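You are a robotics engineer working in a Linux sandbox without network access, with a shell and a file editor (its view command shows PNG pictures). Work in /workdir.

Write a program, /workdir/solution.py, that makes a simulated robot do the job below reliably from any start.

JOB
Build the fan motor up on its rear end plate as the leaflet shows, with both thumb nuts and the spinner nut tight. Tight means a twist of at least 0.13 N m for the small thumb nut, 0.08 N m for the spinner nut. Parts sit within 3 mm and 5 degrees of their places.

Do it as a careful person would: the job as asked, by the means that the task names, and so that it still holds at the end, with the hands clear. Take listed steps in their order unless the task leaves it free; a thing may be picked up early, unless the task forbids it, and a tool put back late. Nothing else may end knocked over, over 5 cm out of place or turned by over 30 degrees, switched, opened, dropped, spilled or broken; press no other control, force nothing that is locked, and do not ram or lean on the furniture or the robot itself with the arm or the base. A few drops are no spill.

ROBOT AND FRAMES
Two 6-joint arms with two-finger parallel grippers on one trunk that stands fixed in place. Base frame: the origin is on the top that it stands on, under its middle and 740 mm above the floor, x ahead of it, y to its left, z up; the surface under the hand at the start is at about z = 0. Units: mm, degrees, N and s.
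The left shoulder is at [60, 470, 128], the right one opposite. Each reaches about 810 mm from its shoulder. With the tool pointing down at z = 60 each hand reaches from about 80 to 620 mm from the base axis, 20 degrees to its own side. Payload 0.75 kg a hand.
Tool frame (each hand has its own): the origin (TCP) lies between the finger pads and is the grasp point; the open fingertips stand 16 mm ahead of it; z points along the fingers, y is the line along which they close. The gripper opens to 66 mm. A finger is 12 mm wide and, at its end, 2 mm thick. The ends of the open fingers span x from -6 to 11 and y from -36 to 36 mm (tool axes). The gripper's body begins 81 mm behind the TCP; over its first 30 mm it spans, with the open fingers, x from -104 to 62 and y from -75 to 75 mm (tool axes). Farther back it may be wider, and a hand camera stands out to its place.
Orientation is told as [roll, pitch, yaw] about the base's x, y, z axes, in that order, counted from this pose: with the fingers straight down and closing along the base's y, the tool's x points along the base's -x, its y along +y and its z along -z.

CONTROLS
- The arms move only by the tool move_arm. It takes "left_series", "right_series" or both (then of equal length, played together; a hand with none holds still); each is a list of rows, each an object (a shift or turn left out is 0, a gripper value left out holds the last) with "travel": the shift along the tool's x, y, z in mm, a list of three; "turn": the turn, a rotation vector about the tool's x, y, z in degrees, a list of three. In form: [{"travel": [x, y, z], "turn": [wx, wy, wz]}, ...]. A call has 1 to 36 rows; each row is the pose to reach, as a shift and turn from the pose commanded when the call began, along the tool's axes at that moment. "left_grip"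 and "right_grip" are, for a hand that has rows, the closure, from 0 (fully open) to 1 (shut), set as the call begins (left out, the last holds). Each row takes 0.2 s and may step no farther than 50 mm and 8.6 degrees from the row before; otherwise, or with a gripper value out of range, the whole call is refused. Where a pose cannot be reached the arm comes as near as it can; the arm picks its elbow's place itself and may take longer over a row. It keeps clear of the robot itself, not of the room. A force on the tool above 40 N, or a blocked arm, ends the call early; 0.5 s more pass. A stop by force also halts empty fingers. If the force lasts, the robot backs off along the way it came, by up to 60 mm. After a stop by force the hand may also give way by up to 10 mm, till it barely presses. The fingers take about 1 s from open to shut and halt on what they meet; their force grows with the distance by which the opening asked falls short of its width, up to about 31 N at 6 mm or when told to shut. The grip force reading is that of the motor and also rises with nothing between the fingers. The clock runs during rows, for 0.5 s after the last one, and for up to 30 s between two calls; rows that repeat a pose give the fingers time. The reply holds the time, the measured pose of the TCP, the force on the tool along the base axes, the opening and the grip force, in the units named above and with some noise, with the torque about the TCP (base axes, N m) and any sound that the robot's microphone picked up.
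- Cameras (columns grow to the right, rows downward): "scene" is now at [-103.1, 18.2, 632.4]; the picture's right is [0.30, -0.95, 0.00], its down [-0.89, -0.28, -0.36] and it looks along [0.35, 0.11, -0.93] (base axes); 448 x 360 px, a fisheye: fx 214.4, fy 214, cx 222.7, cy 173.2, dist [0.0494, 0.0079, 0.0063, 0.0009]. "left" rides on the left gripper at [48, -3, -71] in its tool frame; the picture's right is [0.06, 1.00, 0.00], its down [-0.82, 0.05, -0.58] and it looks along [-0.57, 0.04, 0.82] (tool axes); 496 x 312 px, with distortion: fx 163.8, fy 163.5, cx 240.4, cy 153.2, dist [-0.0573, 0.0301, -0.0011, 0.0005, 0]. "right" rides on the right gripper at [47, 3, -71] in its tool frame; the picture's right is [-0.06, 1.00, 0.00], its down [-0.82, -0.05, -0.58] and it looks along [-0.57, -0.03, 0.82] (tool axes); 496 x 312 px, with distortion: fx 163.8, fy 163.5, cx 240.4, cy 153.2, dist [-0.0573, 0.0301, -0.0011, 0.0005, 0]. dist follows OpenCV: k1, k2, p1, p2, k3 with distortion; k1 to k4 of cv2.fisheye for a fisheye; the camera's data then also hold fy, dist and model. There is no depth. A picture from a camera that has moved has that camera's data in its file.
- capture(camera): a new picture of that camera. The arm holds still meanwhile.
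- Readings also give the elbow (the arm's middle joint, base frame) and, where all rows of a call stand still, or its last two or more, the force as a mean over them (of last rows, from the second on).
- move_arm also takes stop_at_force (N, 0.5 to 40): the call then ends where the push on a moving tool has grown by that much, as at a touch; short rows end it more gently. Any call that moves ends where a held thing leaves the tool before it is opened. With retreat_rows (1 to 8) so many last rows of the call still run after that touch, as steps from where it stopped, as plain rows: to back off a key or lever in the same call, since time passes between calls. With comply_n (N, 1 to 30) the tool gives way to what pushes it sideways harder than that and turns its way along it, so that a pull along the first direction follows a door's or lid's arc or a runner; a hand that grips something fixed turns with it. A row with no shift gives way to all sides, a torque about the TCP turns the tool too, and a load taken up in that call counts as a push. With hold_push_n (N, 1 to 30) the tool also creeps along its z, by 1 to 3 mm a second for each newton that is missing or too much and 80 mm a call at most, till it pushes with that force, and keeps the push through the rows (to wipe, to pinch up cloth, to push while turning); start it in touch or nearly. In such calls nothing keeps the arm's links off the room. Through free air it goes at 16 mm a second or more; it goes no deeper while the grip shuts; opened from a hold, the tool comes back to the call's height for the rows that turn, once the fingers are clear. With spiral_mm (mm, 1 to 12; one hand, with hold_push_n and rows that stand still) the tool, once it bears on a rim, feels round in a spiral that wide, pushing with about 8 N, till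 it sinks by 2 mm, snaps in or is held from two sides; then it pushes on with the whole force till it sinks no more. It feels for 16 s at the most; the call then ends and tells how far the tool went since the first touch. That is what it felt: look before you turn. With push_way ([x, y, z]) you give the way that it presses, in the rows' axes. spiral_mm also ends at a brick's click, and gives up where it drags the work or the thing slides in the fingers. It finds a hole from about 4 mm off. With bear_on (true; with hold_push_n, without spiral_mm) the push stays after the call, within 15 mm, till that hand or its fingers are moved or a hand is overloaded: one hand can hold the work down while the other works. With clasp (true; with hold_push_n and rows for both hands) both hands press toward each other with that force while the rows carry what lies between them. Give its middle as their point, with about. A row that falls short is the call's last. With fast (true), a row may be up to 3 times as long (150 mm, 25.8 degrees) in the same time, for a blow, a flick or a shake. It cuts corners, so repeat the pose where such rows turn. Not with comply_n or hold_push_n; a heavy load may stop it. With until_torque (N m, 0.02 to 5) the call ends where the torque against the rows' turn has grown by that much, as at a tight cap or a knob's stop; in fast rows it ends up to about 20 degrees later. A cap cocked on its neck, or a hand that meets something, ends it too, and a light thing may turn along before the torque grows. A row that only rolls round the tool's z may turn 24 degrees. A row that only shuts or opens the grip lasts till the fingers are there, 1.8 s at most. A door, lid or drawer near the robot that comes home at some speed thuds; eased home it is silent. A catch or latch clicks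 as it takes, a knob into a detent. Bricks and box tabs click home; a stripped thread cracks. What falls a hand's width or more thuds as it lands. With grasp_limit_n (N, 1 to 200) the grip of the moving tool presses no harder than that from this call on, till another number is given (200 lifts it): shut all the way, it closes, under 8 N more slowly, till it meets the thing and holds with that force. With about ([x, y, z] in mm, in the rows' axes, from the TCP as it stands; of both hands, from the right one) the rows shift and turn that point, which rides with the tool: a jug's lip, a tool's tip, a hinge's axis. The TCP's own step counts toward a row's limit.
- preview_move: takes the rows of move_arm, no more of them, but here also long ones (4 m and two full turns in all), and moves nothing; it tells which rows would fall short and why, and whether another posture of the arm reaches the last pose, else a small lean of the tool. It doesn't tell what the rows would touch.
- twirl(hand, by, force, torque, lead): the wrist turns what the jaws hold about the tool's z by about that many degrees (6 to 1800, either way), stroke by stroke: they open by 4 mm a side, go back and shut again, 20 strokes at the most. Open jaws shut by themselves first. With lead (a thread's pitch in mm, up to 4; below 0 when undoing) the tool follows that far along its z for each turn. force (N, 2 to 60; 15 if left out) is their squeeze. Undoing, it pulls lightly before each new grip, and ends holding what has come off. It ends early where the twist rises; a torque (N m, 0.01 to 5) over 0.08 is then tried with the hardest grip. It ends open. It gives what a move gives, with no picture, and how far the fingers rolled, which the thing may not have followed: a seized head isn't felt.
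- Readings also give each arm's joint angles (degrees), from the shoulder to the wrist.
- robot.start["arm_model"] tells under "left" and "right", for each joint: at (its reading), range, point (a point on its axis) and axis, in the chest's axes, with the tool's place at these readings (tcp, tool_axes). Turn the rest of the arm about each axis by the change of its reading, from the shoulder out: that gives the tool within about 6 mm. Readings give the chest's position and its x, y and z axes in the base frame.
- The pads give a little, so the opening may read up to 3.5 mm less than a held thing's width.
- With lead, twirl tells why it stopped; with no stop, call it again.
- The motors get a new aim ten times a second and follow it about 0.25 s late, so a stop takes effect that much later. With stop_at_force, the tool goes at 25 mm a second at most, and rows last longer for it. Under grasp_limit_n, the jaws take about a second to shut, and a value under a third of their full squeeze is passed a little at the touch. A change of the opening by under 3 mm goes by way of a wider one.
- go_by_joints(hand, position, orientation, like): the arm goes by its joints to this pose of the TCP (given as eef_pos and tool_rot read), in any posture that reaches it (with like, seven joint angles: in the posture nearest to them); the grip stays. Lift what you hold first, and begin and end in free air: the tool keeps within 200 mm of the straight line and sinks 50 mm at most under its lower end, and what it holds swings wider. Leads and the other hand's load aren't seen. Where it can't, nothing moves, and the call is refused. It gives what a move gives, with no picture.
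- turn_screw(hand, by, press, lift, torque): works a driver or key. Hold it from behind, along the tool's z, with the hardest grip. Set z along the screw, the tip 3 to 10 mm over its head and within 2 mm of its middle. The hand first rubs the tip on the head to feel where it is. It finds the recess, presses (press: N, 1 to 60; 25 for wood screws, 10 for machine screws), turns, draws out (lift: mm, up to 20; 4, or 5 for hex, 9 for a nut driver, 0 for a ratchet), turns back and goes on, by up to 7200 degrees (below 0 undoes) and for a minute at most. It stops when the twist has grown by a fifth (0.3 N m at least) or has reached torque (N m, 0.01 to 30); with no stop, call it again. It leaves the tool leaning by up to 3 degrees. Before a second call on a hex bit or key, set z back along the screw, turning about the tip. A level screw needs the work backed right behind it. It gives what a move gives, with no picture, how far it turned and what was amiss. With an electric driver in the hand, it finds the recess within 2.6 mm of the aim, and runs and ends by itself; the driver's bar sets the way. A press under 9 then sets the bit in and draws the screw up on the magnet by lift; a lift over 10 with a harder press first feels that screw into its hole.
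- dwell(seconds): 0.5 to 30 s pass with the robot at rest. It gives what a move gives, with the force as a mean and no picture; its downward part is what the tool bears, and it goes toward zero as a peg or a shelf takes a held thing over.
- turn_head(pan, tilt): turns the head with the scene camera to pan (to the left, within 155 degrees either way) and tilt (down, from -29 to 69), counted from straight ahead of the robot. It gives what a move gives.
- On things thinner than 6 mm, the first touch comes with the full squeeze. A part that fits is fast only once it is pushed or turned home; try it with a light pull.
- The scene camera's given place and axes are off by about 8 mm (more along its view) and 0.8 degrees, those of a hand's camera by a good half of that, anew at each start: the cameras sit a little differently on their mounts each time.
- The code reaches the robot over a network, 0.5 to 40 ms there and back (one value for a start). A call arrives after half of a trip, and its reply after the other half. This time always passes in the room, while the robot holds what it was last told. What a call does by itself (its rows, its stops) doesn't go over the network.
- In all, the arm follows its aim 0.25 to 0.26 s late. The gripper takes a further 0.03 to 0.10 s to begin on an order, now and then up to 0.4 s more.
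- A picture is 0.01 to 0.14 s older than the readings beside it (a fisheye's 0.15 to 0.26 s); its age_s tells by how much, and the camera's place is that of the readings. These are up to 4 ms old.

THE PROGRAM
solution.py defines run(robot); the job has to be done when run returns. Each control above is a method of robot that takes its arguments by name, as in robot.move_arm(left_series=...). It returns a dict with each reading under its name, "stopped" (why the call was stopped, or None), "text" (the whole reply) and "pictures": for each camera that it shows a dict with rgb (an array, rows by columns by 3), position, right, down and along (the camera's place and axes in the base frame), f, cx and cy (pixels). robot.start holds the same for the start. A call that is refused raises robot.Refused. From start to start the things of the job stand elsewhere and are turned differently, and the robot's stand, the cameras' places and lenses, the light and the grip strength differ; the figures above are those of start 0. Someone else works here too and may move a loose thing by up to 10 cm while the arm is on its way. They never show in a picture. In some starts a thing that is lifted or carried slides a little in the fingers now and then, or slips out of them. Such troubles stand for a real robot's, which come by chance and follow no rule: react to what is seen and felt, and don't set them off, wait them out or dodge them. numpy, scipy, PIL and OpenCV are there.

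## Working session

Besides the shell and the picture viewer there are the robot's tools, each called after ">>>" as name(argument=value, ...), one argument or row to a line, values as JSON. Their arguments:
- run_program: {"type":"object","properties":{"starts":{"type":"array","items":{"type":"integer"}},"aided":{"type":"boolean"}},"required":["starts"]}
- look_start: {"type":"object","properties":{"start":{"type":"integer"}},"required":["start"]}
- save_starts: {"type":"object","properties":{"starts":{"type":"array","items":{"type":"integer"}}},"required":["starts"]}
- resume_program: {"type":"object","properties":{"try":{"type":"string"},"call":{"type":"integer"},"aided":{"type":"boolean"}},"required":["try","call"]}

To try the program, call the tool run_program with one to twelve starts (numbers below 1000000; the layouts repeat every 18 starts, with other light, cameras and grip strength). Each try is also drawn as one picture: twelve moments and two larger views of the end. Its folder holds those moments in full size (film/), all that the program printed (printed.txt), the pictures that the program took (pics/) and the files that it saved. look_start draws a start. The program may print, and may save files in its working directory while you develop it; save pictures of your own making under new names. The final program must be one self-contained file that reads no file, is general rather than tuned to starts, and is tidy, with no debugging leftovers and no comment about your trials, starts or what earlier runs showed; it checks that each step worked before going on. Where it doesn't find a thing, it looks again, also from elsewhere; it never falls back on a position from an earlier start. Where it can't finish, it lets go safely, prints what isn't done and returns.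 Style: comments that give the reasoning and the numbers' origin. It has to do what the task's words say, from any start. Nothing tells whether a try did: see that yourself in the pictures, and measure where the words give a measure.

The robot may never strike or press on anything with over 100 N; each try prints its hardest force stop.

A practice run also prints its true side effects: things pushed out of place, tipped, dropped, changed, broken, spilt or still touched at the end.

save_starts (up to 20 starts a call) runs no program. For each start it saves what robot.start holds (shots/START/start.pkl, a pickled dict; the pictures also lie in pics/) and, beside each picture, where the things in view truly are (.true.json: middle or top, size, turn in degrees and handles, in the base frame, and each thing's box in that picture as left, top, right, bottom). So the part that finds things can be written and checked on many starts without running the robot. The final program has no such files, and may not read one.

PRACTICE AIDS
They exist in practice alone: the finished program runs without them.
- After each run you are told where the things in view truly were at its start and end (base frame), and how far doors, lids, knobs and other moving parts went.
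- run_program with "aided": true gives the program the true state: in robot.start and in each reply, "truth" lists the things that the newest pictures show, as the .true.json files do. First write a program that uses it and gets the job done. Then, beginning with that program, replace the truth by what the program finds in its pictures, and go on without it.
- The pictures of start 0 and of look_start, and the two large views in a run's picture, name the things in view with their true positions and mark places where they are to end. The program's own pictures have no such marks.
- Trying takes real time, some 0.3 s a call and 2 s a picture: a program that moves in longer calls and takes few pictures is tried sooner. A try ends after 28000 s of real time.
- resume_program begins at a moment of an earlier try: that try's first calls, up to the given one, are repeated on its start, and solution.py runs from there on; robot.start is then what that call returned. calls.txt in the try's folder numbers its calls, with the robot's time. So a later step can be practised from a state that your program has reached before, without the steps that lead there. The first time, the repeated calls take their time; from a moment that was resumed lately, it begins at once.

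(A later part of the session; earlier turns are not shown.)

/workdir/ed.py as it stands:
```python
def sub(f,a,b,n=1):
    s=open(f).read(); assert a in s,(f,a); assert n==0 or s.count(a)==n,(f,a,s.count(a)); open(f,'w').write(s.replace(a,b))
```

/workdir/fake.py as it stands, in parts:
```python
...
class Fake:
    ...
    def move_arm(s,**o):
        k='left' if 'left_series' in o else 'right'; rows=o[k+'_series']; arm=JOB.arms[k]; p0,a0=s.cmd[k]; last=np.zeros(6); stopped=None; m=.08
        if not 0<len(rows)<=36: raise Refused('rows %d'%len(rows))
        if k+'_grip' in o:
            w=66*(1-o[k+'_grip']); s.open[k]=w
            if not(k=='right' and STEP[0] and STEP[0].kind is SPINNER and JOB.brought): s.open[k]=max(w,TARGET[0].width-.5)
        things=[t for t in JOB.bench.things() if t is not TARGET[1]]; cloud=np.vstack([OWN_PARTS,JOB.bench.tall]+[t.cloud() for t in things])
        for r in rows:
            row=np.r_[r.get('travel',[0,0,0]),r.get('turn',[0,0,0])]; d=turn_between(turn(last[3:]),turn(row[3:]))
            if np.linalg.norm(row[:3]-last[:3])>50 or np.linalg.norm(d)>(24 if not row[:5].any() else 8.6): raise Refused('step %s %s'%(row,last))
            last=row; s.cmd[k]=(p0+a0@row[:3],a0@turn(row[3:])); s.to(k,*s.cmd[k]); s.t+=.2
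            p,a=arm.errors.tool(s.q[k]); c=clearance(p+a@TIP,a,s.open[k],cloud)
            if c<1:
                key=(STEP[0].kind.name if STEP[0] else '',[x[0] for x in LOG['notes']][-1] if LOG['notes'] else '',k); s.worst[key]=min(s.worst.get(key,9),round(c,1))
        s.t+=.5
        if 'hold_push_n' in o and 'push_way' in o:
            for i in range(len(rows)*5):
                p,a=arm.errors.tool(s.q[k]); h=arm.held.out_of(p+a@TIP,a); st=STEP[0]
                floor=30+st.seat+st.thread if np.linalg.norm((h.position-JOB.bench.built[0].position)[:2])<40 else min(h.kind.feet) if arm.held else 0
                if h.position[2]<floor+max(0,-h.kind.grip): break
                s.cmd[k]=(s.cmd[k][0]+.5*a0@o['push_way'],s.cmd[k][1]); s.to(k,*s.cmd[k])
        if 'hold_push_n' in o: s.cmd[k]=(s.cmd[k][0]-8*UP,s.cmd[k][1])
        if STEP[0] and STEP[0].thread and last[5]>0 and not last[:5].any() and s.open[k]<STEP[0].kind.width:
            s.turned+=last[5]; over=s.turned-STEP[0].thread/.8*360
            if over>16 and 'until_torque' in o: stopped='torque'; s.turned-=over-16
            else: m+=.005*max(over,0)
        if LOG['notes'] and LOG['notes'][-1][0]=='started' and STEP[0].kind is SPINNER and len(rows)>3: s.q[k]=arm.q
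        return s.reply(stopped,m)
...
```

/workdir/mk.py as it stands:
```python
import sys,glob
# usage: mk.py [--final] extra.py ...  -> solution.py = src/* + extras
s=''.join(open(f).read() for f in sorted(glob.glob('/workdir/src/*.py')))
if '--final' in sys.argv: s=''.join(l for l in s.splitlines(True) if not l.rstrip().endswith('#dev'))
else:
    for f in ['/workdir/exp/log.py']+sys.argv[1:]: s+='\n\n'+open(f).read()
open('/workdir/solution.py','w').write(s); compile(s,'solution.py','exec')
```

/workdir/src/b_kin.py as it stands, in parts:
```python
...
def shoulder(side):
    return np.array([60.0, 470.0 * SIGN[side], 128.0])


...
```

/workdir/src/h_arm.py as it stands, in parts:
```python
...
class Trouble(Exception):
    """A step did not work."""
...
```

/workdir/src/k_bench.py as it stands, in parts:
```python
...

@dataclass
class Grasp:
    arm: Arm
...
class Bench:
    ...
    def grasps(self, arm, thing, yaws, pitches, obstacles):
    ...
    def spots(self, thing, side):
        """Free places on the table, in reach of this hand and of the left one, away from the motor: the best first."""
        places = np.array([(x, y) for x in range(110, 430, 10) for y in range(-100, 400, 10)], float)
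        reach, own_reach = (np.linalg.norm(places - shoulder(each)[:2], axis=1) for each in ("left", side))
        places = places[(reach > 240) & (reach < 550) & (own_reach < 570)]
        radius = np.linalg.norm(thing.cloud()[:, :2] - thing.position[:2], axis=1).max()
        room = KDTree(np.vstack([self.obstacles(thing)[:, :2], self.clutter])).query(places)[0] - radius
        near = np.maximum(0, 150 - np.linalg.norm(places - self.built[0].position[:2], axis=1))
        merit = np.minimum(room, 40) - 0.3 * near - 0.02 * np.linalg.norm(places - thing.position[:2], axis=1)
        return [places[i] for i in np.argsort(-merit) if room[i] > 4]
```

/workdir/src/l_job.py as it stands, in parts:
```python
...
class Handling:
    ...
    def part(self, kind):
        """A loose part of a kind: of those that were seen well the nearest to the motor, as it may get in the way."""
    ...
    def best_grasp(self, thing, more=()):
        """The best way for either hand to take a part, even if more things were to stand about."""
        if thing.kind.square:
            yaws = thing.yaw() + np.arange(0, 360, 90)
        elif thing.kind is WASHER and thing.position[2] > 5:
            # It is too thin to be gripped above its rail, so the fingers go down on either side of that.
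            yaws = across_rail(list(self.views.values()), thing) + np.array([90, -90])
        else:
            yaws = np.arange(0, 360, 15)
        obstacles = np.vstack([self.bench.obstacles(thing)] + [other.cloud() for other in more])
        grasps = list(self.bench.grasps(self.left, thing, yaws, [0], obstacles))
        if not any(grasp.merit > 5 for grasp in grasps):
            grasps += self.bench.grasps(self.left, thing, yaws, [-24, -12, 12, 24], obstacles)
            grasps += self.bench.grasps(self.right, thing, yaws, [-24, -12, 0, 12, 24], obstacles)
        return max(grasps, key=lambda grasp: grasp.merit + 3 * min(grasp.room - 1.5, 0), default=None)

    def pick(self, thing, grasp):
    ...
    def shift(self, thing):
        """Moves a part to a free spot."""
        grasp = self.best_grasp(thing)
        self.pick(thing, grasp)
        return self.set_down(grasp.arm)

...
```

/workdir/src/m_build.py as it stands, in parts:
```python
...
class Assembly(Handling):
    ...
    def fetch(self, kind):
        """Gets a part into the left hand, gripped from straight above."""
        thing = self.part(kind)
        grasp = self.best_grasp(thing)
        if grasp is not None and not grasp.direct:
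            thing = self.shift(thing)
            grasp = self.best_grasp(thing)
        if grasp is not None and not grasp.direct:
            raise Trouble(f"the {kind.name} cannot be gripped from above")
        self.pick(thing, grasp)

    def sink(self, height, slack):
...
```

```bash
cd /workdir && cat ed.py && python - <<'EOF'
from ed import sub
sub('src/k_bench.py','''        """Free places on the table, in reach of this hand and of the left one, away from the motor: the best first."""
        places = np.array([(x, y) for x in range(110, 430, 10) for y in range(-100, 400, 10)], float)
        reach, own_reach = (np.linalg.norm(places - shoulder(each)[:2], axis=1) for each in ("left", side))
        places = places[(reach > 240) & (reach < 550) & (own_reach < 570)]
''','''        """Free places in this hand's reach. Those away from the motor and within the left hand's reach come first."""
        places = np.array([(x, y) for x in range(110, 430, 10) for y in range(-260, 400, 10)], float)
        reach = np.linalg.norm(places - shoulder(side)[:2], axis=1)
        places = places[(reach > 240) & (reach < 570)]
''')
sub('src/k_bench.py','''        merit = np.minimum(room, 40) - 0.3 * near - 0.02 * np.linalg.norm(places - thing.position[:2], axis=1)
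''','''        merit = np.minimum(room, 40) - 0.3 * near - 0.02 * np.linalg.norm(places - thing.position[:2], axis=1)
        merit -= np.where(out_of_reach(places) > 0, 60 + out_of_reach(places), 0)
''')
sub('src/k_bench.py','''@dataclass
class Grasp:''','''def out_of_reach(places):
    """How far places lie beyond where the left hand, which builds the motor, grips with ease from above."""
    return np.linalg.norm(places - shoulder("left")[:2], axis=-1) - 550


@dataclass
class Grasp:''')
sub('src/l_job.py','''            grasps += self.bench.grasps(self.left, thing, yaws, [-24, -12, 12, 24], obstacles)
            grasps += self.bench.grasps(self.right, thing, yaws, [-24, -12, 0, 12, 24], obstacles)
''','''            grasps += self.bench.grasps(self.left, thing, yaws, [-24, -12, 12, 24, 32], obstacles)
            # The right hand helps if it can pass the part on, or else to bring it nearer.
            if (any(out_of_reach(spot) < 0 for spot in self.bench.spots(thing, "right")[:1])
                    or not any(grasp.room > 3 for grasp in grasps)):
                grasps += self.bench.grasps(self.right, thing, yaws, [-24, -12, 0, 12, 24], obstacles)
''')
sub('src/m_build.py','''        thing = self.part(kind)
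        grasp = self.best_grasp(thing)
        if grasp is not None and not grasp.direct:
            thing = self.shift(thing)
            grasp = self.best_grasp(thing)
        if grasp is not None and not grasp.direct:
            raise Trouble(f"the {kind.name} cannot be gripped from above")
        self.pick(thing, grasp)
''','''        thing = self.part(kind)
        for _ in range(3):
            grasp = self.best_grasp(thing)
            if grasp is None or grasp.direct:
                return self.pick(thing, grasp)
            thing = self.shift(thing)
        raise Trouble(f"the {kind.name} cannot be gripped from above")
''')
sub('fake.py',"if 'hold_push_n' in o and 'push_way' in o:","if 'hold_push_n' in o and 'push_way' in o and arm.held:")
EOF
(python fake.py 0 > /tmp/f0.txt 2>&1; python fake.py 14 > /tmp/f14.txt 2>&1) & python fake.py 13 > /tmp/f13.txt 2>&1; wait; tail -n 5 /tmp/f0.txt /tmp/f13.txt /tmp/f14.txt;  for n in 0 13 14; do echo "== $n"; grep -E " (pick|set down|in the way|TROUBLE) " /tmp/fake$n/log.txt | grep -E "impeller|washer|TROU" | cut -d' ' -f3- | cut -c1-110; done
```

```text
def sub(f,a,b,n=1):
    s=open(f).read(); assert a in s,(f,a); assert n==0 or s.count(a)==n,(f,a,s.count(a)); open(f,'w').write(s.replace(a,b))
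==> /tmp/f0.txt <==
The thumb nut took a twist of 0.21 N m.
The thumb nut took a twist of 0.21 N m.
The spinner nut took a twist of 0.15 N m.
0 time 1390 calls 927 cpu 82 near: {('bearing', 'seen', 'left'): np.float64(-1.1), ('bearing', 'at seat', 'left'): np.float64(-0.3), ('red spacer', 'at seat', 'left'): np.float64(0.9), ('washer', 'at seat', 'left'): np.float64(-0.6), ('thumb nut', 'at seat', 'left'): np.float64(-2.0), ('thumb nut', 'started', 'left'): np.float64(-2.2), ('thumb nut', 'resettle', 'left'): np.float64(-4.3), ('thumb nut', 'stroke', 'left'): np.float64(-1.4), ('thumb nut', 'again', 'left'): np.float64(-0.8), ('spinner nut', 'at seat', 'left'): np.float64(0.7), ('spinner nut', 'started', 'left'): np.float64(0.5), ('spinner nut', 'blocker', 'right'): np.float64(-2.6), ('spinner nut', 'resettle', 'left'): np.float64(-1.5)}

==> /tmp/f13.txt <==
The thumb nut took a twist of 0.21 N m.
The thumb nut took a twist of 0.21 N m.
The spinner nut took a twist of 0.15 N m.
13 time 1390 calls 916 cpu 81 near: {('bearing', 'at seat', 'left'): np.float64(-0.3), ('red spacer', 'at seat', 'left'): np.float64(0.0), ('washer', 'at seat', 'left'): np.float64(-0.8), ('thumb nut', 'at seat', 'left'): np.float64(-2.3), ('thumb nut', 'started', 'left'): np.float64(-2.5), ('thumb nut', 'resettle', 'left'): np.float64(-4.0), ('thumb nut', 'stroke', 'left'): np.float64(-1.4), ('thumb nut', 'again', 'left'): np.float64(-0.7), ('spinner nut', 'at seat', 'left'): np.float64(1.0), ('spinner nut', 'started', 'left'): np.float64(0.4), ('spinner nut', 'blocker', 'right'): np.float64(-2.9), ('spinner nut', 'resettle', 'left'): np.float64(0.6)}

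==> /tmp/f14.txt <==
The thumb nut took a twist of 0.21 N m.
The thumb nut took a twist of 0.21 N m.
The spinner nut took a twist of 0.15 N m.
14 time 1509 calls 1003 cpu 145 near: {('bearing', 'press', 'left'): np.float64(-1.6), ('bearing', 'at seat', 'left'): np.float64(-1.6), ('red spacer', 'at seat', 'left'): np.float64(0.1), ('washer', 'press', 'left'): np.float64(-1.6), ('washer', 'at seat', 'left'): np.float64(-1.6), ('thumb nut', 'press', 'left'): np.float64(-1.7), ('thumb nut', 'at seat', 'left'): np.float64(-3.0), ('thumb nut', 'started', 'left'): np.float64(-3.1), ('thumb nut', 'resettle', 'left'): np.float64(-4.0), ('thumb nut', 'stroke', 'left'): np.float64(-1.4), ('thumb nut', 'again', 'left'): np.float64(-0.7), ('spinner nut', 'at seat', 'left'): np.float64(-1.6), ('spinner nut', 'started', 'left'): np.float64(-1.5), ('spinner nut', 'blocker', 'right'): np.float64(-3.4), ('spinner nut', 'resettle', 'left'): np.float64(0.3)}
== 0
pick washer(330.9 267.4 17.0) left yaw 28 lean 0 room 19.6 merit 4.1 open 30
pick washer(364.4 280.3 17.0) left yaw 21 lean 0 room 40.0 merit 4.8 open 30
pick impeller(411.2 -85.3 0.0) left yaw -60 lean 24 room 40.0 merit 2.6 open 44
set down impeller(310.0 380.0 0.0) 11.71
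pick impeller(309.8 379.8 0.0) left yaw -15 lean 0 room 40.0 merit 10.2 open 44
== 13
pick washer(342.6 228.0 17.0) left yaw -4 lean 0 room 19.9 merit 1.0 open 30
pick washer(378.4 226.0 17.0) left yaw -179 lean 0 room 28.7 merit -1.3 open 30
pick impeller(337.7 -120.8 0.0) left yaw -60 lean 24 room 23.9 merit 2.1 open 44
set down impeller(330.0 360.0 0.0) 11.78
pick impeller(329.8 359.8 0.0) left yaw -15 lean 0 room 40.0 merit 10.1 open 44
== 14
in the way washer(331.5 89.6 17.0)
pick washer(331.5 89.6 17.0) left yaw 31 lean 0 room 14.4 merit 7.0 open 30
set down washer(420.0 250.0 0.0) 11.73
pick washer(363.7 105.6 17.0) left yaw 28 lean 0 room 23.9 merit 7.1 open 30
pick washer(419.9 249.9 0.0) left yaw -0 lean 0 room 34.0 merit 6.8 open 30
pick impeller(336.3 -139.2 0.0) left yaw -75 lean 24 room 34.7 merit 2.3 open 44
set down impeller(340.0 210.0 0.0) 11.95
pick impeller(339.9 209.9 0.0) left yaw -45 lean 0 room 40.0 merit 10.2 open 44
```

```bash
cd /workdir && python mk.py
```

```text
(no output)
```

>>> run_program(
  starts=[0,2,3,5,6,7,8,9,11,14,15,16],
  aided=true,
)

```text
start 0: the program ran to its end; ended at 2781 s after 1882 calls; force stops 0; side effects: none; picture: runs/023_start0/film.png
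truly, at the start (base frame, mm): motor bearing middle [121.0, 87.0, 21.0], turned -92.0 degrees; motor bearing middle [123.0, 141.0, 21.0], turned -92.0 degrees; stud sleeve middle [184.0, 20.0, 8.0], turned 19.0 degrees; stud sleeve middle [172.0, 82.0, 8.0], turned 125.0 degrees; stud sleeve middle [158.0, -55.0, 8.0], turned -5.0 degrees; stud sleeve middle [267.0, 443.0, 8.0], turned -149.0 degrees; wound stator middle [425.0, 357.0, 18.0], turned 90.0 degrees; motor rotor middle [343.0, -190.0, 64.0], turned 70.0 degrees; shaft spacer middle [216.0, 44.0, 7.0], turned -60.0 degrees; front end plate middle [374.0, 105.0, 9.0], turned -38.0 degrees; fibre washer middle [365.0, 280.0, 18.0], turned -69.0 degrees; fibre washer middle [331.0, 267.0, 18.0], turned -69.0 degrees; drive collar middle [437.0, 11.0, 5.0], turned 72.0 degrees; fan impeller middle [413.0, -85.0, 11.0], turned -91.0 degrees; small thumb nut middle [241.0, 223.0, 7.0], turned -146.0 degrees; small thumb nut middle [366.0, 22.0, 7.0], turned -139.0 degrees
truly, at the end (base frame, mm): stud sleeve middle [333.0, 57.0, 38.0], turned 155.0 degrees; stud sleeve middle [333.0, 58.0, 74.0], turned 29.0 degrees; wound stator middle [310.0, 80.0, 56.0], turned 90.0 degrees; front end plate middle [310.0, 80.0, 89.0], turned -90.0 degrees; fibre washer middle [320.0, 2.0, 1.0], turned 116.0 degrees; fibre washer middle [415.0, -40.0, 1.0], turned -37.0 degrees; fan impeller middle [311.0, 81.0, 130.0], turned -94.0 degrees; small thumb nut middle [333.0, 57.0, 96.0], turned -52.0 degrees; small thumb nut middle [287.0, 103.0, 100.0], turned 129.0 degrees; spinner nut middle [311.0, 81.0, 153.0], turned 6.0 degrees; wide wedge middle [261.0, -334.0, 26.0], turned -90.0 degrees; wide wedge middle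 [297.0, -334.0, 26.0], turned -90.0 degrees; wide wedge middle [333.0, -334.0, 26.0], turned -90.0 degrees; wide wedge middle [261.0, -296.0, 26.0], turned -90.0 degrees; wide wedge middle [297.0, -296.0, 26.0], turned -90.0 degrees; wide wedge middle [369.0, -334.0, 26.0], turned -90.0 degrees
Trying again, as the stator is not held right.
Trying again, as the left hand fell short of its pose.
The thumb nut took a twist of 0.16 N m.
The thumb nut took a twist of 0.10 N m.
The spinner nut took a twist of 0.15 N m.

start 2: the program ran to its end; ended at 4854 s after 2253 calls; force stops 0; side effects: none; picture: runs/023_start2/film.png
truly, at the start (base frame, mm): motor bearing middle [253.0, 178.0, 21.0], turned -109.0 degrees; motor bearing middle [270.0, 229.0, 21.0], turned -109.0 degrees; stud sleeve middle [168.0, 139.0, 8.0], turned 88.0 degrees; stud sleeve middle [264.0, 60.0, 8.0], turned 42.0 degrees; stud sleeve middle [404.0, 75.0, 8.0], turned 46.0 degrees; wound stator middle [389.0, 3.0, 18.0], turned 64.0 degrees; motor rotor middle [127.0, 54.0, 64.0], turned 7.0 degrees; shaft spacer middle [325.0, 301.0, 7.0], turned -128.0 degrees; front end plate middle [224.0, 333.0, 5.0], turned 76.0 degrees; fibre washer middle [406.0, 241.0, 18.0], turned -92.0 degrees; fibre washer middle [370.0, 242.0, 18.0], turned -92.0 degrees; drive collar middle [449.0, -250.0, 5.0], turned -14.0 degrees; fan impeller middle [415.0, -138.0, 11.0], turned -92.0 degrees; small thumb nut middle [389.0, -281.0, 7.0], turned 118.0 degrees; spinner nut middle [255.0, 15.0, 12.0], turned -70.0 degrees; rotor block middle [275.0, -95.0, 13.0], turned -90.0 degrees
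truly, at the end (base frame, mm): stud sleeve middle [333.0, 7.0, 74.0], turned 119.0 degrees; stud sleeve middle [287.0, 53.0, 38.0], turned -108.0 degrees; stud sleeve middle [333.0, 7.0, 38.0], turned 91.0 degrees; wound stator middle [310.0, 30.0, 56.0], turned -90.0 degrees; motor rotor middle [310.0, 30.0, 85.0], turned 32.0 degrees; front end plate middle [310.0, 30.0, 86.0], turned 90.0 degrees; fibre washer middle [333.0, 7.0, 88.0], turned -140.0 degrees; fan impeller middle [310.0, 30.0, 120.0], turned 88.0 degrees; small thumb nut middle [333.0, 7.0, 96.0], turned -57.0 degrees; spinner nut middle [310.0, 30.0, 153.0], turned -147.0 degrees; wide wedge middle [261.0, -384.0, 26.0], turned -90.0 degrees; wide wedge middle [297.0, -384.0, 26.0], turned -90.0 degrees; wide wedge middle [261.0, -346.0, 26.0], turned -90.0 degrees; wide wedge middle [297.0, -346.0, 26.0], turned -90.0 degrees; wide wedge middle [333.0, -346.0, 26.0], turned -90.0 degrees; wide wedge block middle [315.0, -365.0, 9.0], turned -90.0 degrees
Trying again, as a sleeve was not where it had been.
Trying again, as the washer would not go into its place.
The thumb nut took a twist of 0.11 N m.
The thumb nut took a twist of 0.10 N m.
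Trying again, as the spinner nut does not get tight.
Trying again, as the spinner nut does not get tight.
Trying again, as the spinner nut does not get tight.
Trying again, as the spinner nut is not between the fingers.
Trying again, as the spinner nut does not get tight.
Trying again, as the spinner nut is not between the fingers.
Stopped, as the spinner nut could not be fitted. Not done: spinner nut

start 3: the program ran to its end; ended at 1053 s after 538 calls; force stops 0; side effects: none; picture: runs/023_start3/film.png
truly, at the start (base frame, mm): motor bearing middle [279.0, 294.0, 21.0], turned -83.0 degrees; motor bearing middle [273.0, 347.0, 21.0], turned -83.0 degrees; stud sleeve middle [345.0, 324.0, 8.0], turned -4.0 degrees; stud sleeve middle [160.0, 104.0, 8.0], turned -137.0 degrees; stud sleeve middle [199.0, 96.0, 8.0], turned 70.0 degrees; wound stator middle [72.0, 290.0, 18.0], turned -102.0 degrees; motor rotor middle [232.0, 188.0, 64.0], turned 148.0 degrees; shaft spacer middle [358.0, 97.0, 7.0], turned -143.0 degrees; front end plate middle [221.0, 481.0, 5.0], turned -143.0 degrees; fan impeller middle [382.0, 9.0, 11.0], turned -92.0 degrees; small thumb nut middle [384.0, -94.0, 7.0], turned -49.0 degrees; small thumb nut middle [248.0, -23.0, 7.0], turned 155.0 degrees; spinner nut middle [176.0, -14.0, 12.0], turned 102.0 degrees; bearing rest middle [276.0, 321.0, 9.0], turned -83.0 degrees; stator leaflet middle [559.0, -390.0, 133.0], turned -90.0 degrees; parts rest middle [428.0, 302.0, 9.0], turned -79.0 degrees
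truly, at the end (base frame, mm): motor bearing middle [303.0, 186.0, 77.0], turned -176.0 degrees; stud sleeve middle [287.0, 203.0, 38.0], turned -38.0 degrees; stud sleeve middle [333.0, 157.0, 74.0], turned -110.0 degrees; stud sleeve middle [287.0, 203.0, 74.0], turned -156.0 degrees; stud sleeve middle [333.0, 157.0, 38.0], turned 129.0 degrees; wound stator middle [310.0, 180.0, 56.0], turned -90.0 degrees; motor rotor middle [310.0, 180.0, 85.0], turned 163.0 degrees; front end plate middle [221.0, 481.0, 5.0], turned -143.0 degrees; fibre washer middle [436.0, 354.0, 18.0], turned -79.0 degrees; fibre washer middle [400.0, 347.0, 18.0], turned -79.0 degrees; fan impeller middle [382.0, 9.0, 11.0], turned -92.0 degrees; small thumb nut middle [384.0, -94.0, 7.0], turned -49.0 degrees; small thumb nut middle [248.0, -23.0, 7.0], turned 155.0 degrees; spinner nut middle [176.0, -14.0, 12.0], turned 102.0 degrees; narrow wedge middle [297.0, -546.0, 26.0], turned -90.0 degrees; bearing rest middle [276.0, 321.0, 9.0], turned -83.0 degrees
Trying again, as a red spacer was not where it had been.
Trying again, as the left hand fell short of its pose.
Trying again, as the left hand fell short of its pose.
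Trying again, as the left hand fell short of its pose.
Trying again, as the left hand fell short of its pose.
Trying again, as the left hand fell short of its pose.
Trying again, as the left hand fell short of its pose.
Stopped, as the front end plate could not be fitted. Not done: front end plate, washer, washer, thumb nut, thumb nut, blue collar, impeller, spinner nut

start 5: the program ran to its end; ended at 1981 s after 762 calls; force stops 0; side effects: none; picture: runs/023_start5/film.png
truly, at the start (base frame, mm): motor bearing middle [158.0, 189.0, 21.0], turned -111.0 degrees; motor bearing middle [177.0, 240.0, 21.0], turned -111.0 degrees; stud sleeve middle [390.0, 35.0, 8.0], turned 16.0 degrees; stud sleeve middle [172.0, -26.0, 8.0], turned -29.0 degrees; stud sleeve middle [243.0, 25.0, 8.0], turned 130.0 degrees; stud sleeve middle [387.0, 355.0, 8.0], turned 159.0 degrees; wound stator middle [110.0, 33.0, 18.0], turned 173.0 degrees; motor rotor middle [252.0, 134.0, 64.0], turned -23.0 degrees; front end plate middle [328.0, 351.0, 5.0], turned -88.0 degrees; drive collar middle [147.0, -114.0, 5.0], turned -8.0 degrees; fan impeller middle [403.0, -111.0, 11.0], turned 177.0 degrees; small thumb nut middle [433.0, 48.0, 7.0], turned 11.0 degrees; small thumb nut middle [306.0, 163.0, 7.0], turned 36.0 degrees; spinner nut middle [272.0, -124.0, 12.0], turned -130.0 degrees; rotor block middle [275.0, -45.0, 13.0], turned -90.0 degrees; parts rest middle [410.0, 220.0, 9.0], turned -90.0 degrees
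truly, at the end (base frame, mm): stud sleeve middle [333.0, 57.0, 74.0], turned 1.0 degrees; stud sleeve middle [333.0, 57.0, 38.0], turned 145.0 degrees; stud sleeve middle [246.0, 222.0, 8.0], turned 66.0 degrees; wound stator middle [310.0, 80.0, 56.0], turned 90.0 degrees; motor rotor middle [310.0, 80.0, 85.0], turned -22.0 degrees; shaft spacer middle [310.0, 80.0, 73.0], turned 179.0 degrees; front end plate middle [328.0, 351.0, 5.0], turned -88.0 degrees; drive collar middle [147.0, -114.0, 5.0], turned -8.0 degrees; fan impeller middle [403.0, -111.0, 11.0], turned 177.0 degrees; small thumb nut middle [433.0, 48.0, 7.0], turned 11.0 degrees; spinner nut middle [272.0, -124.0, 12.0], turned -130.0 degrees; wide wedge middle [261.0, -334.0, 26.0], turned -90.0 degrees; wide wedge middle [297.0, -334.0, 26.0], turned -90.0 degrees; wide wedge middle [333.0, -334.0, 26.0], turned -90.0 degrees; wide wedge middle [261.0, -296.0, 26.0], turned -90.0 degrees; wide wedge middle [297.0, -296.0, 26.0], turned -90.0 degrees
Trying again, as the sleeve would not go into its place.
Trying again, as the left hand fell short of its pose.
Trying again, as the sleeve would not go into its place.
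Trying again, as the sleeve would not go into its place.
Trying again, as the sleeve would not go into its place.
Trying again, as the sleeve would not go into its place.
Stopped, as the sleeve could not be fitted. Not done: sleeve, front end plate, washer, washer, thumb nut, thumb nut, blue collar, impeller, spinner nut

start 6: the program ran to its end; ended at 3054 s after 1884 calls; force stops 0; side effects: fm nut1 on the floor; picture: runs/023_start6/film.png
truly, at the start (base frame, mm): motor bearing middle [213.0, 39.0, 21.0], turned -97.0 degrees; motor bearing middle [219.0, 92.0, 21.0], turned -97.0 degrees; stud sleeve middle [195.0, -46.0, 8.0], turned -32.0 degrees; stud sleeve middle [367.0, 74.0, 8.0], turned 15.0 degrees; stud sleeve middle [218.0, 198.0, 8.0], turned 127.0 degrees; wound stator middle [319.0, 254.0, 18.0], turned 161.0 degrees; motor rotor middle [365.0, -1.0, 64.0], turned -67.0 degrees; shaft spacer middle [241.0, 294.0, 7.0], turned 65.0 degrees; front end plate middle [174.0, -77.0, 19.0], turned -159.0 degrees; fibre washer middle [428.0, 220.0, 18.0], turned -90.0 degrees; fibre washer middle [392.0, 220.0, 18.0], turned -90.0 degrees; drive collar middle [176.0, -184.0, 5.0], turned 67.0 degrees; fan impeller middle [389.0, -131.0, 11.0], turned -95.0 degrees; small thumb nut middle [172.0, -92.0, 7.0], turned -78.0 degrees; spinner nut middle [525.0, -217.0, 12.0], turned 7.0 degrees; rotor block middle [275.0, -95.0, 13.0], turned -90.0 degrees
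truly, at the end (base frame, mm): stud sleeve middle [287.0, 53.0, 38.0], turned 28.0 degrees; stud sleeve middle [333.0, 7.0, 38.0], turned -46.0 degrees; stud sleeve middle [333.0, 7.0, 74.0], turned 139.0 degrees; wound stator middle [310.0, 30.0, 56.0], turned 90.0 degrees; motor rotor middle [310.0, 30.0, 85.0], turned -67.0 degrees; front end plate middle [310.0, 30.0, 86.0], turned -91.0 degrees; fibre washer middle [287.0, 53.0, 88.0], turned -136.0 degrees; fibre washer middle [318.0, 8.0, 88.0], turned -155.0 degrees; drive collar middle [217.0, -229.0, 5.0], turned 61.0 degrees; fan impeller middle [389.0, -131.0, 11.0], turned -95.0 degrees; small thumb nut middle [333.0, 7.0, 94.0], turned 62.0 degrees; wide wedge middle [261.0, -384.0, 26.0], turned -90.0 degrees; wide wedge middle [297.0, -384.0, 26.0], turned -90.0 degrees; wide wedge middle [261.0, -346.0, 26.0], turned -90.0 degrees; wide wedge middle [333.0, -384.0, 26.0], turned -90.0 degrees; wide wedge middle [297.0, -346.0, 26.0], turned -90.0 degrees
Trying again, as stopped in row 12 (left hand): the held thing left the tool; the commanded pose is now the measured one.
Trying again, as the thumb nut is not between the fingers.
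Trying again, as a blue collar was not where it had been.
The thumb nut took a twist of 0.09 N m.
Trying again, as no thumb nut is to be seen.
Trying again, as the thumb nut did not show from near.
Trying again, as no thumb nut is to be seen.
Trying again, as no thumb nut is to be seen.
Trying again, as no thumb nut is to be seen.
Trying again, as no thumb nut is to be seen.
Stopped, as the thumb nut could not be fitted. Not done: thumb nut, blue collar, impeller, spinner nut

start 7: the program ran to its end; ended at 1861 s after 1111 calls; force stops 0; side effects: none; picture: runs/023_start7/film.png
truly, at the start (base frame, mm): motor bearing middle [246.0, 190.0, 21.0], turned -89.0 degrees; motor bearing middle [245.0, 244.0, 21.0], turned -89.0 degrees; stud sleeve middle [112.0, 163.0, 8.0], turned -7.0 degrees; stud sleeve middle [389.0, 43.0, 8.0], turned 127.0 degrees; wound stator middle [364.0, 397.0, 18.0], turned -53.0 degrees; motor rotor middle [310.0, -189.0, 64.0], turned -125.0 degrees; shaft spacer middle [176.0, 269.0, 7.0], turned -19.0 degrees; front end plate middle [201.0, 98.0, 5.0], turned 71.0 degrees; drive collar middle [434.0, 39.0, 5.0], turned 180.0 degrees; fan impeller middle [395.0, -62.0, 11.0], turned -73.0 degrees; small thumb nut middle [416.0, 109.0, 7.0], turned -105.0 degrees; small thumb nut middle [294.0, 182.0, 7.0], turned 112.0 degrees; spinner nut middle [485.0, -192.0, 12.0], turned 34.0 degrees; bearing rest middle [245.0, 217.0, 9.0], turned -89.0 degrees; parts rest middle [375.0, 240.0, 9.0], turned -82.0 degrees; wide wedge middle [297.0, -334.0, 26.0], turned -90.0 degrees
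truly, at the end (base frame, mm): motor bearing middle [245.0, 244.0, 21.0], turned -89.0 degrees; stud sleeve middle [287.0, 103.0, 38.0], turned 23.0 degrees; stud sleeve middle [228.0, 301.0, 8.0], turned -26.0 degrees; stud sleeve middle [333.0, 57.0, 38.0], turned 65.0 degrees; wound stator middle [310.0, 80.0, 56.0], turned -90.0 degrees; motor rotor middle [202.0, 7.0, 15.0], turned -17.0 degrees; shaft spacer middle [176.0, 269.0, 7.0], turned -19.0 degrees; front end plate middle [201.0, 98.0, 5.0], turned 71.0 degrees; drive collar middle [434.0, 39.0, 5.0], turned 180.0 degrees; fan impeller middle [395.0, -62.0, 11.0], turned -73.0 degrees; small thumb nut middle [416.0, 109.0, 7.0], turned -105.0 degrees; small thumb nut middle [294.0, 182.0, 7.0], turned 112.0 degrees; spinner nut middle [485.0, -192.0, 12.0], turned 34.0 degrees; wide wedge middle [261.0, -334.0, 26.0], turned -90.0 degrees; wide wedge middle [297.0, -334.0, 26.0], turned -90.0 degrees; wide wedge middle [333.0, -334.0, 26.0], turned -90.0 degrees
Trying again, as a sleeve was not where it had been.
Trying again, as a rotor was not where it had been.
Trying again, as no rotor is to be seen.
Trying again, as no rotor is to be seen.
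Trying again, as no rotor is to be seen.
Trying again, as no rotor is to be seen.
Trying again, as no rotor is to be seen.
Stopped, as the rotor could not be fitted. Not done: rotor, red spacer, bearing, sleeve, sleeve, front end plate, washer, washer, thumb nut, thumb nut, blue collar, impeller, spinner nut

start 8: the program ran to its end; ended at 4586 s after 2084 calls; force stops 0; side effects: none; picture: runs/023_start8/film.png
truly, at the start (base frame, mm): motor bearing middle [222.0, 238.0, 21.0], turned -99.0 degrees; motor bearing middle [230.0, 291.0, 21.0], turned -99.0 degrees; stud sleeve middle [223.0, 7.0, 8.0], turned -130.0 degrees; stud sleeve middle [388.0, 43.0, 8.0], turned 167.0 degrees; stud sleeve middle [218.0, 82.0, 8.0], turned -77.0 degrees; wound stator middle [397.0, 392.0, 18.0], turned -159.0 degrees; motor rotor middle [298.0, 156.0, 64.0], turned 52.0 degrees; shaft spacer middle [308.0, 347.0, 7.0], turned 81.0 degrees; front end plate middle [153.0, 274.0, 5.0], turned -79.0 degrees; fibre washer middle [407.0, 236.0, 18.0], turned -78.0 degrees; fibre washer middle [372.0, 228.0, 18.0], turned -78.0 degrees; drive collar middle [167.0, -170.0, 5.0], turned -56.0 degrees; fan impeller middle [351.0, -154.0, 11.0], turned -88.0 degrees; small thumb nut middle [281.0, 210.0, 7.0], turned -96.0 degrees; small thumb nut middle [188.0, 124.0, 7.0], turned 78.0 degrees; spinner nut middle [122.0, 73.0, 12.0], turned 54.0 degrees
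truly, at the end (base frame, mm): stud sleeve middle [333.0, 57.0, 74.0], turned -115.0 degrees; stud sleeve middle [333.0, 57.0, 38.0], turned -178.0 degrees; wound stator middle [310.0, 80.0, 56.0], turned -90.0 degrees; motor rotor middle [310.0, 80.0, 85.0], turned 114.0 degrees; shaft spacer middle [310.0, 80.0, 73.0], turned -89.0 degrees; front end plate middle [310.0, 80.0, 86.0], turned -90.0 degrees; fibre washer middle [333.0, 57.0, 88.0], turned -142.0 degrees; fan impeller middle [310.0, 80.0, 130.0], turned -37.0 degrees; small thumb nut middle [333.0, 57.0, 96.0], turned 106.0 degrees; spinner nut middle [310.0, 80.0, 153.0], turned -71.0 degrees; wide wedge middle [261.0, -334.0, 26.0], turned -90.0 degrees; wide wedge middle [297.0, -334.0, 26.0], turned -90.0 degrees; wide wedge middle [333.0, -334.0, 26.0], turned -90.0 degrees; wide wedge middle [261.0, -296.0, 26.0], turned -90.0 degrees; wide wedge middle [297.0, -296.0, 26.0], turned -90.0 degrees; wide wedge middle [369.0, -334.0, 26.0], turned -90.0 degrees
Trying again, as the left hand fell short of its pose.
The thumb nut took a twist of 0.14 N m.
The thumb nut took a twist of 0.10 N m.
Trying again, as the spinner nut does not get tight.
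Trying again, as the spinner nut is not between the fingers.
Trying again, as the spinner nut does not get tight.
Trying again, as the spinner nut does not get tight.
Trying again, as the spinner nut does not get tight.
Trying again, as the spinner nut is not between the fingers.
Stopped, as the spinner nut could not be fitted. Not done: spinner nut

start 9: the program ran to its end; ended at 1252 s after 687 calls; force stops 3, the hardest at 65 N; side effects: none; picture: runs/023_start9/film.png
truly, at the start (base frame, mm): motor bearing middle [337.0, 159.0, 21.0], turned -93.0 degrees; motor bearing middle [339.0, 213.0, 21.0], turned -93.0 degrees; stud sleeve middle [194.0, 53.0, 8.0], turned 18.0 degrees; stud sleeve middle [239.0, 246.0, 8.0], turned 147.0 degrees; stud sleeve middle [278.0, 263.0, 8.0], turned 122.0 degrees; wound stator middle [139.0, 130.0, 18.0], turned 169.0 degrees; motor rotor middle [246.0, 88.0, 64.0], turned -133.0 degrees; shaft spacer middle [363.0, 60.0, 7.0], turned -114.0 degrees; front end plate middle [442.0, 264.0, 23.0], turned 113.0 degrees; fan impeller middle [389.0, -45.0, 11.0], turned -89.0 degrees; small thumb nut middle [246.0, 157.0, 7.0], turned 146.0 degrees; small thumb nut middle [460.0, 90.0, 7.0], turned -58.0 degrees; spinner nut middle [147.0, -191.0, 12.0], turned -163.0 degrees; parts rest middle [441.0, 232.0, 9.0], turned -90.0 degrees; bearing rest middle [338.0, 186.0, 9.0], turned -93.0 degrees; wide wedge middle [261.0, -296.0, 26.0], turned -90.0 degrees
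truly, at the end (base frame, mm): stud sleeve middle [287.0, 103.0, 74.0], turned -55.0 degrees; stud sleeve middle [287.0, 103.0, 38.0], turned 117.0 degrees; wound stator middle [310.0, 80.0, 56.0], turned -90.0 degrees; motor rotor middle [310.0, 80.0, 85.0], turned -100.0 degrees; front end plate middle [310.0, 80.0, 86.0], turned 90.0 degrees; fibre washer middle [333.0, 57.0, 88.0], turned -139.0 degrees; fibre washer middle [306.0, 363.0, 1.0], turned -51.0 degrees; drive collar middle [131.0, 36.0, 5.0], turned 74.0 degrees; fan impeller middle [389.0, -45.0, 11.0], turned -89.0 degrees; small thumb nut middle [246.0, 157.0, 7.0], turned 146.0 degrees; spinner nut middle [147.0, -191.0, 12.0], turned -163.0 degrees; wide wedge middle [261.0, -334.0, 26.0], turned -90.0 degrees; wide wedge middle [297.0, -334.0, 26.0], turned -90.0 degrees; wide wedge middle [261.0, -296.0, 26.0], turned -90.0 degrees; wide wedge middle [333.0, -334.0, 26.0], turned -90.0 degrees; wide wedge block middle [315.0, -315.0, 9.0], turned -90.0 degrees
Trying again, as a sleeve was not where it had been.
Trying again, as a washer was not where it had been.
Trying again, as the washer is not held right.
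Trying again, as stopped in row 4 (right hand): the force on the tool passed its limit at 65 N (the readings are from after the stop); the commanded pose is now the measured one.
Trying again, as the washer is not held right.
Trying again, as the washer is not held right.
Trying again, as the washer is not held right.
Stopped, as the washer could not be fitted. Not done: washer, thumb nut, thumb nut, blue collar, impeller, spinner nut
The hands could not be taken clear, as stopped in row 1 (right hand): the force on the tool passed its limit at 49 N (the readings are from after the stop); the commanded pose is now the measured one.

start 11: the program ran to its end; ended at 19 s after 19 calls; force stops 0; side effects: none; picture: runs/023_start11/film.png
truly, at the start (base frame, mm): motor bearing middle [175.0, 168.0, 21.0], turned -89.0 degrees; motor bearing middle [173.0, 222.0, 21.0], turned -89.0 degrees; stud sleeve middle [192.0, 82.0, 8.0], turned 128.0 degrees; wound stator middle [259.0, 196.0, 18.0], turned -81.0 degrees; motor rotor middle [139.0, -147.0, 64.0], turned -52.0 degrees; shaft spacer middle [324.0, 54.0, 7.0], turned 91.0 degrees; front end plate middle [376.0, 306.0, 5.0], turned -2.0 degrees; fibre washer middle [378.0, 220.0, 18.0], turned -90.0 degrees; fibre washer middle [342.0, 220.0, 18.0], turned -90.0 degrees; drive collar middle [245.0, 97.0, 5.0], turned 93.0 degrees; fan impeller middle [345.0, -94.0, 11.0], turned -81.0 degrees; small thumb nut middle [188.0, -35.0, 7.0], turned -117.0 degrees; spinner nut middle [249.0, -200.0, 12.0], turned 152.0 degrees; parts rest middle [360.0, 170.0, 9.0], turned -90.0 degrees; bearing rest middle [174.0, 195.0, 9.0], turned -89.0 degrees; wide wedge middle [283.0, -384.0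, 26.0], turned -90.0 degrees
truly, at the end (base frame, mm): motor bearing middle [175.0, 168.0, 21.0], turned -89.0 degrees; motor bearing middle [173.0, 222.0, 21.0], turned -89.0 degrees; stud sleeve middle [192.0, 82.0, 8.0], turned 128.0 degrees; wound stator middle [259.0, 196.0, 18.0], turned -81.0 degrees; motor rotor middle [139.0, -147.0, 64.0], turned -52.0 degrees; shaft spacer middle [324.0, 54.0, 7.0], turned 91.0 degrees; front end plate middle [376.0, 306.0, 5.0], turned -2.0 degrees; fibre washer middle [378.0, 220.0, 18.0], turned -90.0 degrees; fibre washer middle [342.0, 220.0, 18.0], turned -90.0 degrees; drive collar middle [245.0, 97.0, 5.0], turned 93.0 degrees; fan impeller middle [345.0, -94.0, 11.0], turned -81.0 degrees; small thumb nut middle [188.0, -35.0, 7.0], turned -117.0 degrees; spinner nut middle [249.0, -200.0, 12.0], turned 152.0 degrees; wide wedge middle [247.0, -384.0, 26.0], turned -90.0 degrees; wide wedge middle [283.0, -384.0, 26.0], turned -90.0 degrees; wide wedge middle [211.0, -384.0, 26.0], turned -90.0 degrees
Stopped, as stopped in row 4 (left hand): the arm was blocked; the commanded pose is now the measured one. Not done: bearing, sleeve, sleeve, stator, rotor, red spacer, bearing, sleeve, sleeve, front end plate, washer, washer, thumb nut, thumb nut, blue collar, impeller, spinner nut
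The hands could not be taken clear, as stopped in row 4 (left hand): the arm was blocked (upper arm on something outside); the commanded pose is now the measured one.

start 14: the program ran to its end; ended at 698 s after 380 calls; force stops 0; side effects: none; picture: runs/023_start14/film.png
truly, at the start (base frame, mm): motor bearing middle [186.0, 132.0, 21.0], turned -84.0 degrees; motor bearing middle [180.0, 185.0, 21.0], turned -84.0 degrees; stud sleeve middle [433.0, 300.0, 8.0], turned -93.0 degrees; stud sleeve middle [127.0, -49.0, 8.0], turned -177.0 degrees; stud sleeve middle [268.0, 235.0, 8.0], turned 143.0 degrees; stud sleeve middle [187.0, 277.0, 8.0], turned -53.0 degrees; wound stator middle [283.0, 322.0, 18.0], turned -153.0 degrees; motor rotor middle [210.0, 69.0, 64.0], turned -62.0 degrees; front end plate middle [342.0, 150.0, 9.0], turned -65.0 degrees; fibre washer middle [363.0, 105.0, 18.0], turned -64.0 degrees; fibre washer middle [331.0, 89.0, 18.0], turned -64.0 degrees; drive collar middle [263.0, 139.0, 5.0], turned -147.0 degrees; fan impeller middle [336.0, -139.0, 11.0], turned -87.0 degrees; small thumb nut middle [29.0, -157.0, 7.0], turned -138.0 degrees; small thumb nut middle [280.0, -42.0, 7.0], turned -4.0 degrees; spinner nut middle [194.0, -3.0, 12.0], turned 96.0 degrees
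truly, at the end (base frame, mm): motor bearing middle [260.0, 30.0, 83.0], turned -55.0 degrees; stud sleeve middle [433.0, 300.0, 8.0], turned -93.0 degrees; stud sleeve middle [283.0, 7.0, 38.0], turned -163.0 degrees; stud sleeve middle [237.0, 53.0, 38.0], turned 143.0 degrees; stud sleeve middle [247.0, 295.0, 6.0], turned -70.0 degrees; wound stator middle [260.0, 30.0, 56.0], turned -90.0 degrees; motor rotor middle [260.0, 30.0, 85.0], turned -61.0 degrees; shaft spacer middle [260.0, 30.0, 73.0], turned -104.0 degrees; front end plate middle [344.0, 203.0, 5.0], turned -29.0 degrees; fibre washer middle [363.0, 105.0, 18.0], turned -64.0 degrees; fibre washer middle [331.0, 89.0, 18.0], turned -64.0 degrees; drive collar middle [263.0, 139.0, 5.0], turned -147.0 degrees; fan impeller middle [336.0, -139.0, 11.0], turned -87.0 degrees; small thumb nut middle [29.0, -157.0, 7.0], turned -138.0 degrees; small thumb nut middle [280.0, -42.0, 7.0], turned -4.0 degrees; spinner nut middle [110.0, 42.0, 12.0], turned 156.0 degrees
Trying again, as stopped in row 13 (left hand): the arm was blocked (upper arm on something outside); the commanded pose is now the measured one.
Trying again, as stopped in row 4 (left hand): the arm was blocked (upper arm on something outside); the commanded pose is now the measured one.
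Trying again, as stopped in row 1 (left hand): the arm was blocked (upper arm on something outside); the commanded pose is now the measured one.
Trying again, as stopped in row 4 (left hand): the arm was blocked (upper arm on something outside); the commanded pose is now the measured one.
Trying again, as stopped in row 4 (left hand): the arm was blocked (upper arm on something outside); the commanded pose is now the measured one.
Trying again, as stopped in row 6 (left hand): the arm was blocked (upper arm on something outside); the commanded pose is now the measured one.
Stopped, as the sleeve could not be fitted. Not done: sleeve, sleeve, front end plate, washer, washer, thumb nut, thumb nut, blue collar, impeller, spinner nut

start 15: the program ran to its end; ended at 21 s after 17 calls; force stops 0; side effects: none; picture: runs/023_start15/film.png
truly, at the start (base frame, mm): motor bearing middle [194.0, 124.0, 21.0], turned -87.0 degrees; motor bearing middle [191.0, 177.0, 21.0], turned -87.0 degrees; stud sleeve middle [193.0, 37.0, 8.0], turned -69.0 degrees; stud sleeve middle [353.0, 246.0, 8.0], turned -166.0 degrees; stud sleeve middle [391.0, 33.0, 8.0], turned -72.0 degrees; wound stator middle [121.0, 179.0, 18.0], turned 84.0 degrees; motor rotor middle [111.0, 38.0, 64.0], turned -171.0 degrees; shaft spacer middle [203.0, -35.0, 7.0], turned -49.0 degrees; front end plate middle [262.0, 187.0, 5.0], turned 161.0 degrees; fibre washer middle [389.0, 187.0, 18.0], turned -98.0 degrees; fibre washer middle [353.0, 192.0, 18.0], turned -98.0 degrees; drive collar middle [298.0, -37.0, 5.0], turned 179.0 degrees; fan impeller middle [337.0, -142.0, 11.0], turned 90.0 degrees; small thumb nut middle [325.0, -247.0, 7.0], turned -49.0 degrees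; small thumb nut middle [243.0, -206.0, 7.0], turned 28.0 degrees; spinner nut middle [164.0, -239.0, 12.0], turned -82.0 degrees
truly, at the end (base frame, mm): motor bearing middle [194.0, 124.0, 21.0], turned -87.0 degrees; motor bearing middle [191.0, 177.0, 21.0], turned -87.0 degrees; stud sleeve middle [193.0, 37.0, 8.0], turned -69.0 degrees; stud sleeve middle [353.0, 246.0, 8.0], turned -166.0 degrees; stud sleeve middle [391.0, 33.0, 8.0], turned -72.0 degrees; wound stator middle [121.0, 179.0, 18.0], turned 84.0 degrees; motor rotor middle [111.0, 38.0, 64.0], turned -171.0 degrees; shaft spacer middle [203.0, -35.0, 7.0], turned -49.0 degrees; front end plate middle [262.0, 187.0, 5.0], turned 161.0 degrees; fibre washer middle [389.0, 187.0, 18.0], turned -98.0 degrees; fibre washer middle [353.0, 192.0, 18.0], turned -98.0 degrees; drive collar middle [298.0, -37.0, 5.0], turned 179.0 degrees; fan impeller middle [337.0, -142.0, 11.0], turned 90.0 degrees; small thumb nut middle [325.0, -247.0, 7.0], turned -49.0 degrees; small thumb nut middle [243.0, -206.0, 7.0], turned 28.0 degrees; spinner nut middle [164.0, -239.0, 12.0], turned -82.0 degrees
Stopped, as stopped in row 8 (left hand): the arm was blocked (upper arm on something outside); the commanded pose is now the measured one. Not done: bearing, sleeve, sleeve, stator, rotor, red spacer, bearing, sleeve, sleeve, front end plate, washer, washer, thumb nut, thumb nut, blue collar, impeller, spinner nut
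The hands could not be taken clear, as stopped in row 4 (left hand): the arm was blocked; the commanded pose is now the measured one.

start 16: the program ran to its end; ended at 1650 s after 940 calls; force stops 0; side effects: fm nut0 on the floor; picture: runs/023_start16/film.png
truly, at the start (base frame, mm): motor bearing middle [224.0, 163.0, 21.0], turned -64.0 degrees; motor bearing middle [200.0, 212.0, 21.0], turned -64.0 degrees; stud sleeve middle [204.0, 99.0, 8.0], turned 54.0 degrees; stud sleeve middle [191.0, -31.0, 8.0], turned -2.0 degrees; stud sleeve middle [313.0, 112.0, 8.0], turned 3.0 degrees; stud sleeve middle [397.0, 102.0, 8.0], turned 60.0 degrees; wound stator middle [169.0, 33.0, 18.0], turned 50.0 degrees; motor rotor middle [133.0, 238.0, 64.0], turned 51.0 degrees; shaft spacer middle [215.0, 292.0, 7.0], turned -19.0 degrees; front end plate middle [337.0, 308.0, 15.0], turned 132.0 degrees; fibre washer middle [350.0, 278.0, 20.0], turned -78.0 degrees; fibre washer middle [315.0, 269.0, 18.0], turned -77.0 degrees; drive collar middle [431.0, -47.0, 5.0], turned -31.0 degrees; fan impeller middle [372.0, -165.0, 11.0], turned -119.0 degrees; small thumb nut middle [238.0, -37.0, 7.0], turned 140.0 degrees; spinner nut middle [386.0, 47.0, 12.0], turned 105.0 degrees
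truly, at the end (base frame, mm): stud sleeve middle [283.0, 7.0, 38.0], turned -157.0 degrees; stud sleeve middle [237.0, 53.0, 38.0], turned 28.0 degrees; stud sleeve middle [283.0, 7.0, 74.0], turned 3.0 degrees; stud sleeve middle [237.0, 53.0, 74.0], turned 90.0 degrees; wound stator middle [260.0, 30.0, 56.0], turned 90.0 degrees; motor rotor middle [260.0, 30.0, 85.0], turned 85.0 degrees; shaft spacer middle [260.0, 30.0, 73.0], turned 59.0 degrees; front end plate middle [260.0, 30.0, 86.0], turned 89.0 degrees; fibre washer middle [254.0, 78.0, 9.0], turned -149.0 degrees; fibre washer middle [283.0, 7.0, 88.0], turned -146.0 degrees; drive collar middle [431.0, -47.0, 5.0], turned -31.0 degrees; fan impeller middle [372.0, -165.0, 11.0], turned -119.0 degrees; small thumb nut middle [283.0, 7.0, 96.0], turned 29.0 degrees; spinner nut middle [386.0, 47.0, 12.0], turned 105.0 degrees; wide wedge middle [247.0, -384.0, 26.0], turned -90.0 degrees; wide wedge middle [283.0, -384.0, 26.0], turned -90.0 degrees
The thumb nut took a twist of 0.19 N m.
Trying again, as the thumb nut is not between the fingers.
Trying again, as the thumb nut is not between the fingers.
Trying again, as the thumb nut is not between the fingers.
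Trying again, as the thumb nut is not between the fingers.
Trying again, as the thumb nut is not between the fingers.
Trying again, as the thumb nut is not between the fingers.
Stopped, as the thumb nut could not be fitted. Not done: thumb nut, blue collar, impeller, spinner nut
```

```bash
cd /workdir
ls runs/023_start0 | head; grep -v '^\.' runs/023_start11/log.txt | cut -c1-250; grep -v '^\.' runs/023_start15/log.txt | cut -c1-250; tail -n 8 runs/023_start11/log.txt | cut -c1-200
```

```text
calls.txt
film
film.png
log.pkl
log.txt
pics
printed.txt
solution.py
18 18s GAVE UP stopped in row 4 (left hand): the arm was blocked; the commanded pose is now the measured one
19 19s END 0
16 20s GAVE UP stopped in row 8 (left hand): the arm was blocked (upper arm on something outside); the commanded pose is now the measured one
17 21s END 0
.9 9s survey 3
.11 11s survey 4
.13 13s survey 5
.15 15s survey 6
.16 17s said the left upper arm leant on something, up to 40 N | hardest press of base, trunk or arm so far: 40 N
.17 17s survey 7
18 18s GAVE UP stopped in row 4 (left hand): the arm was blocked; the commanded pose is now the measured one
19 19s END 0
```

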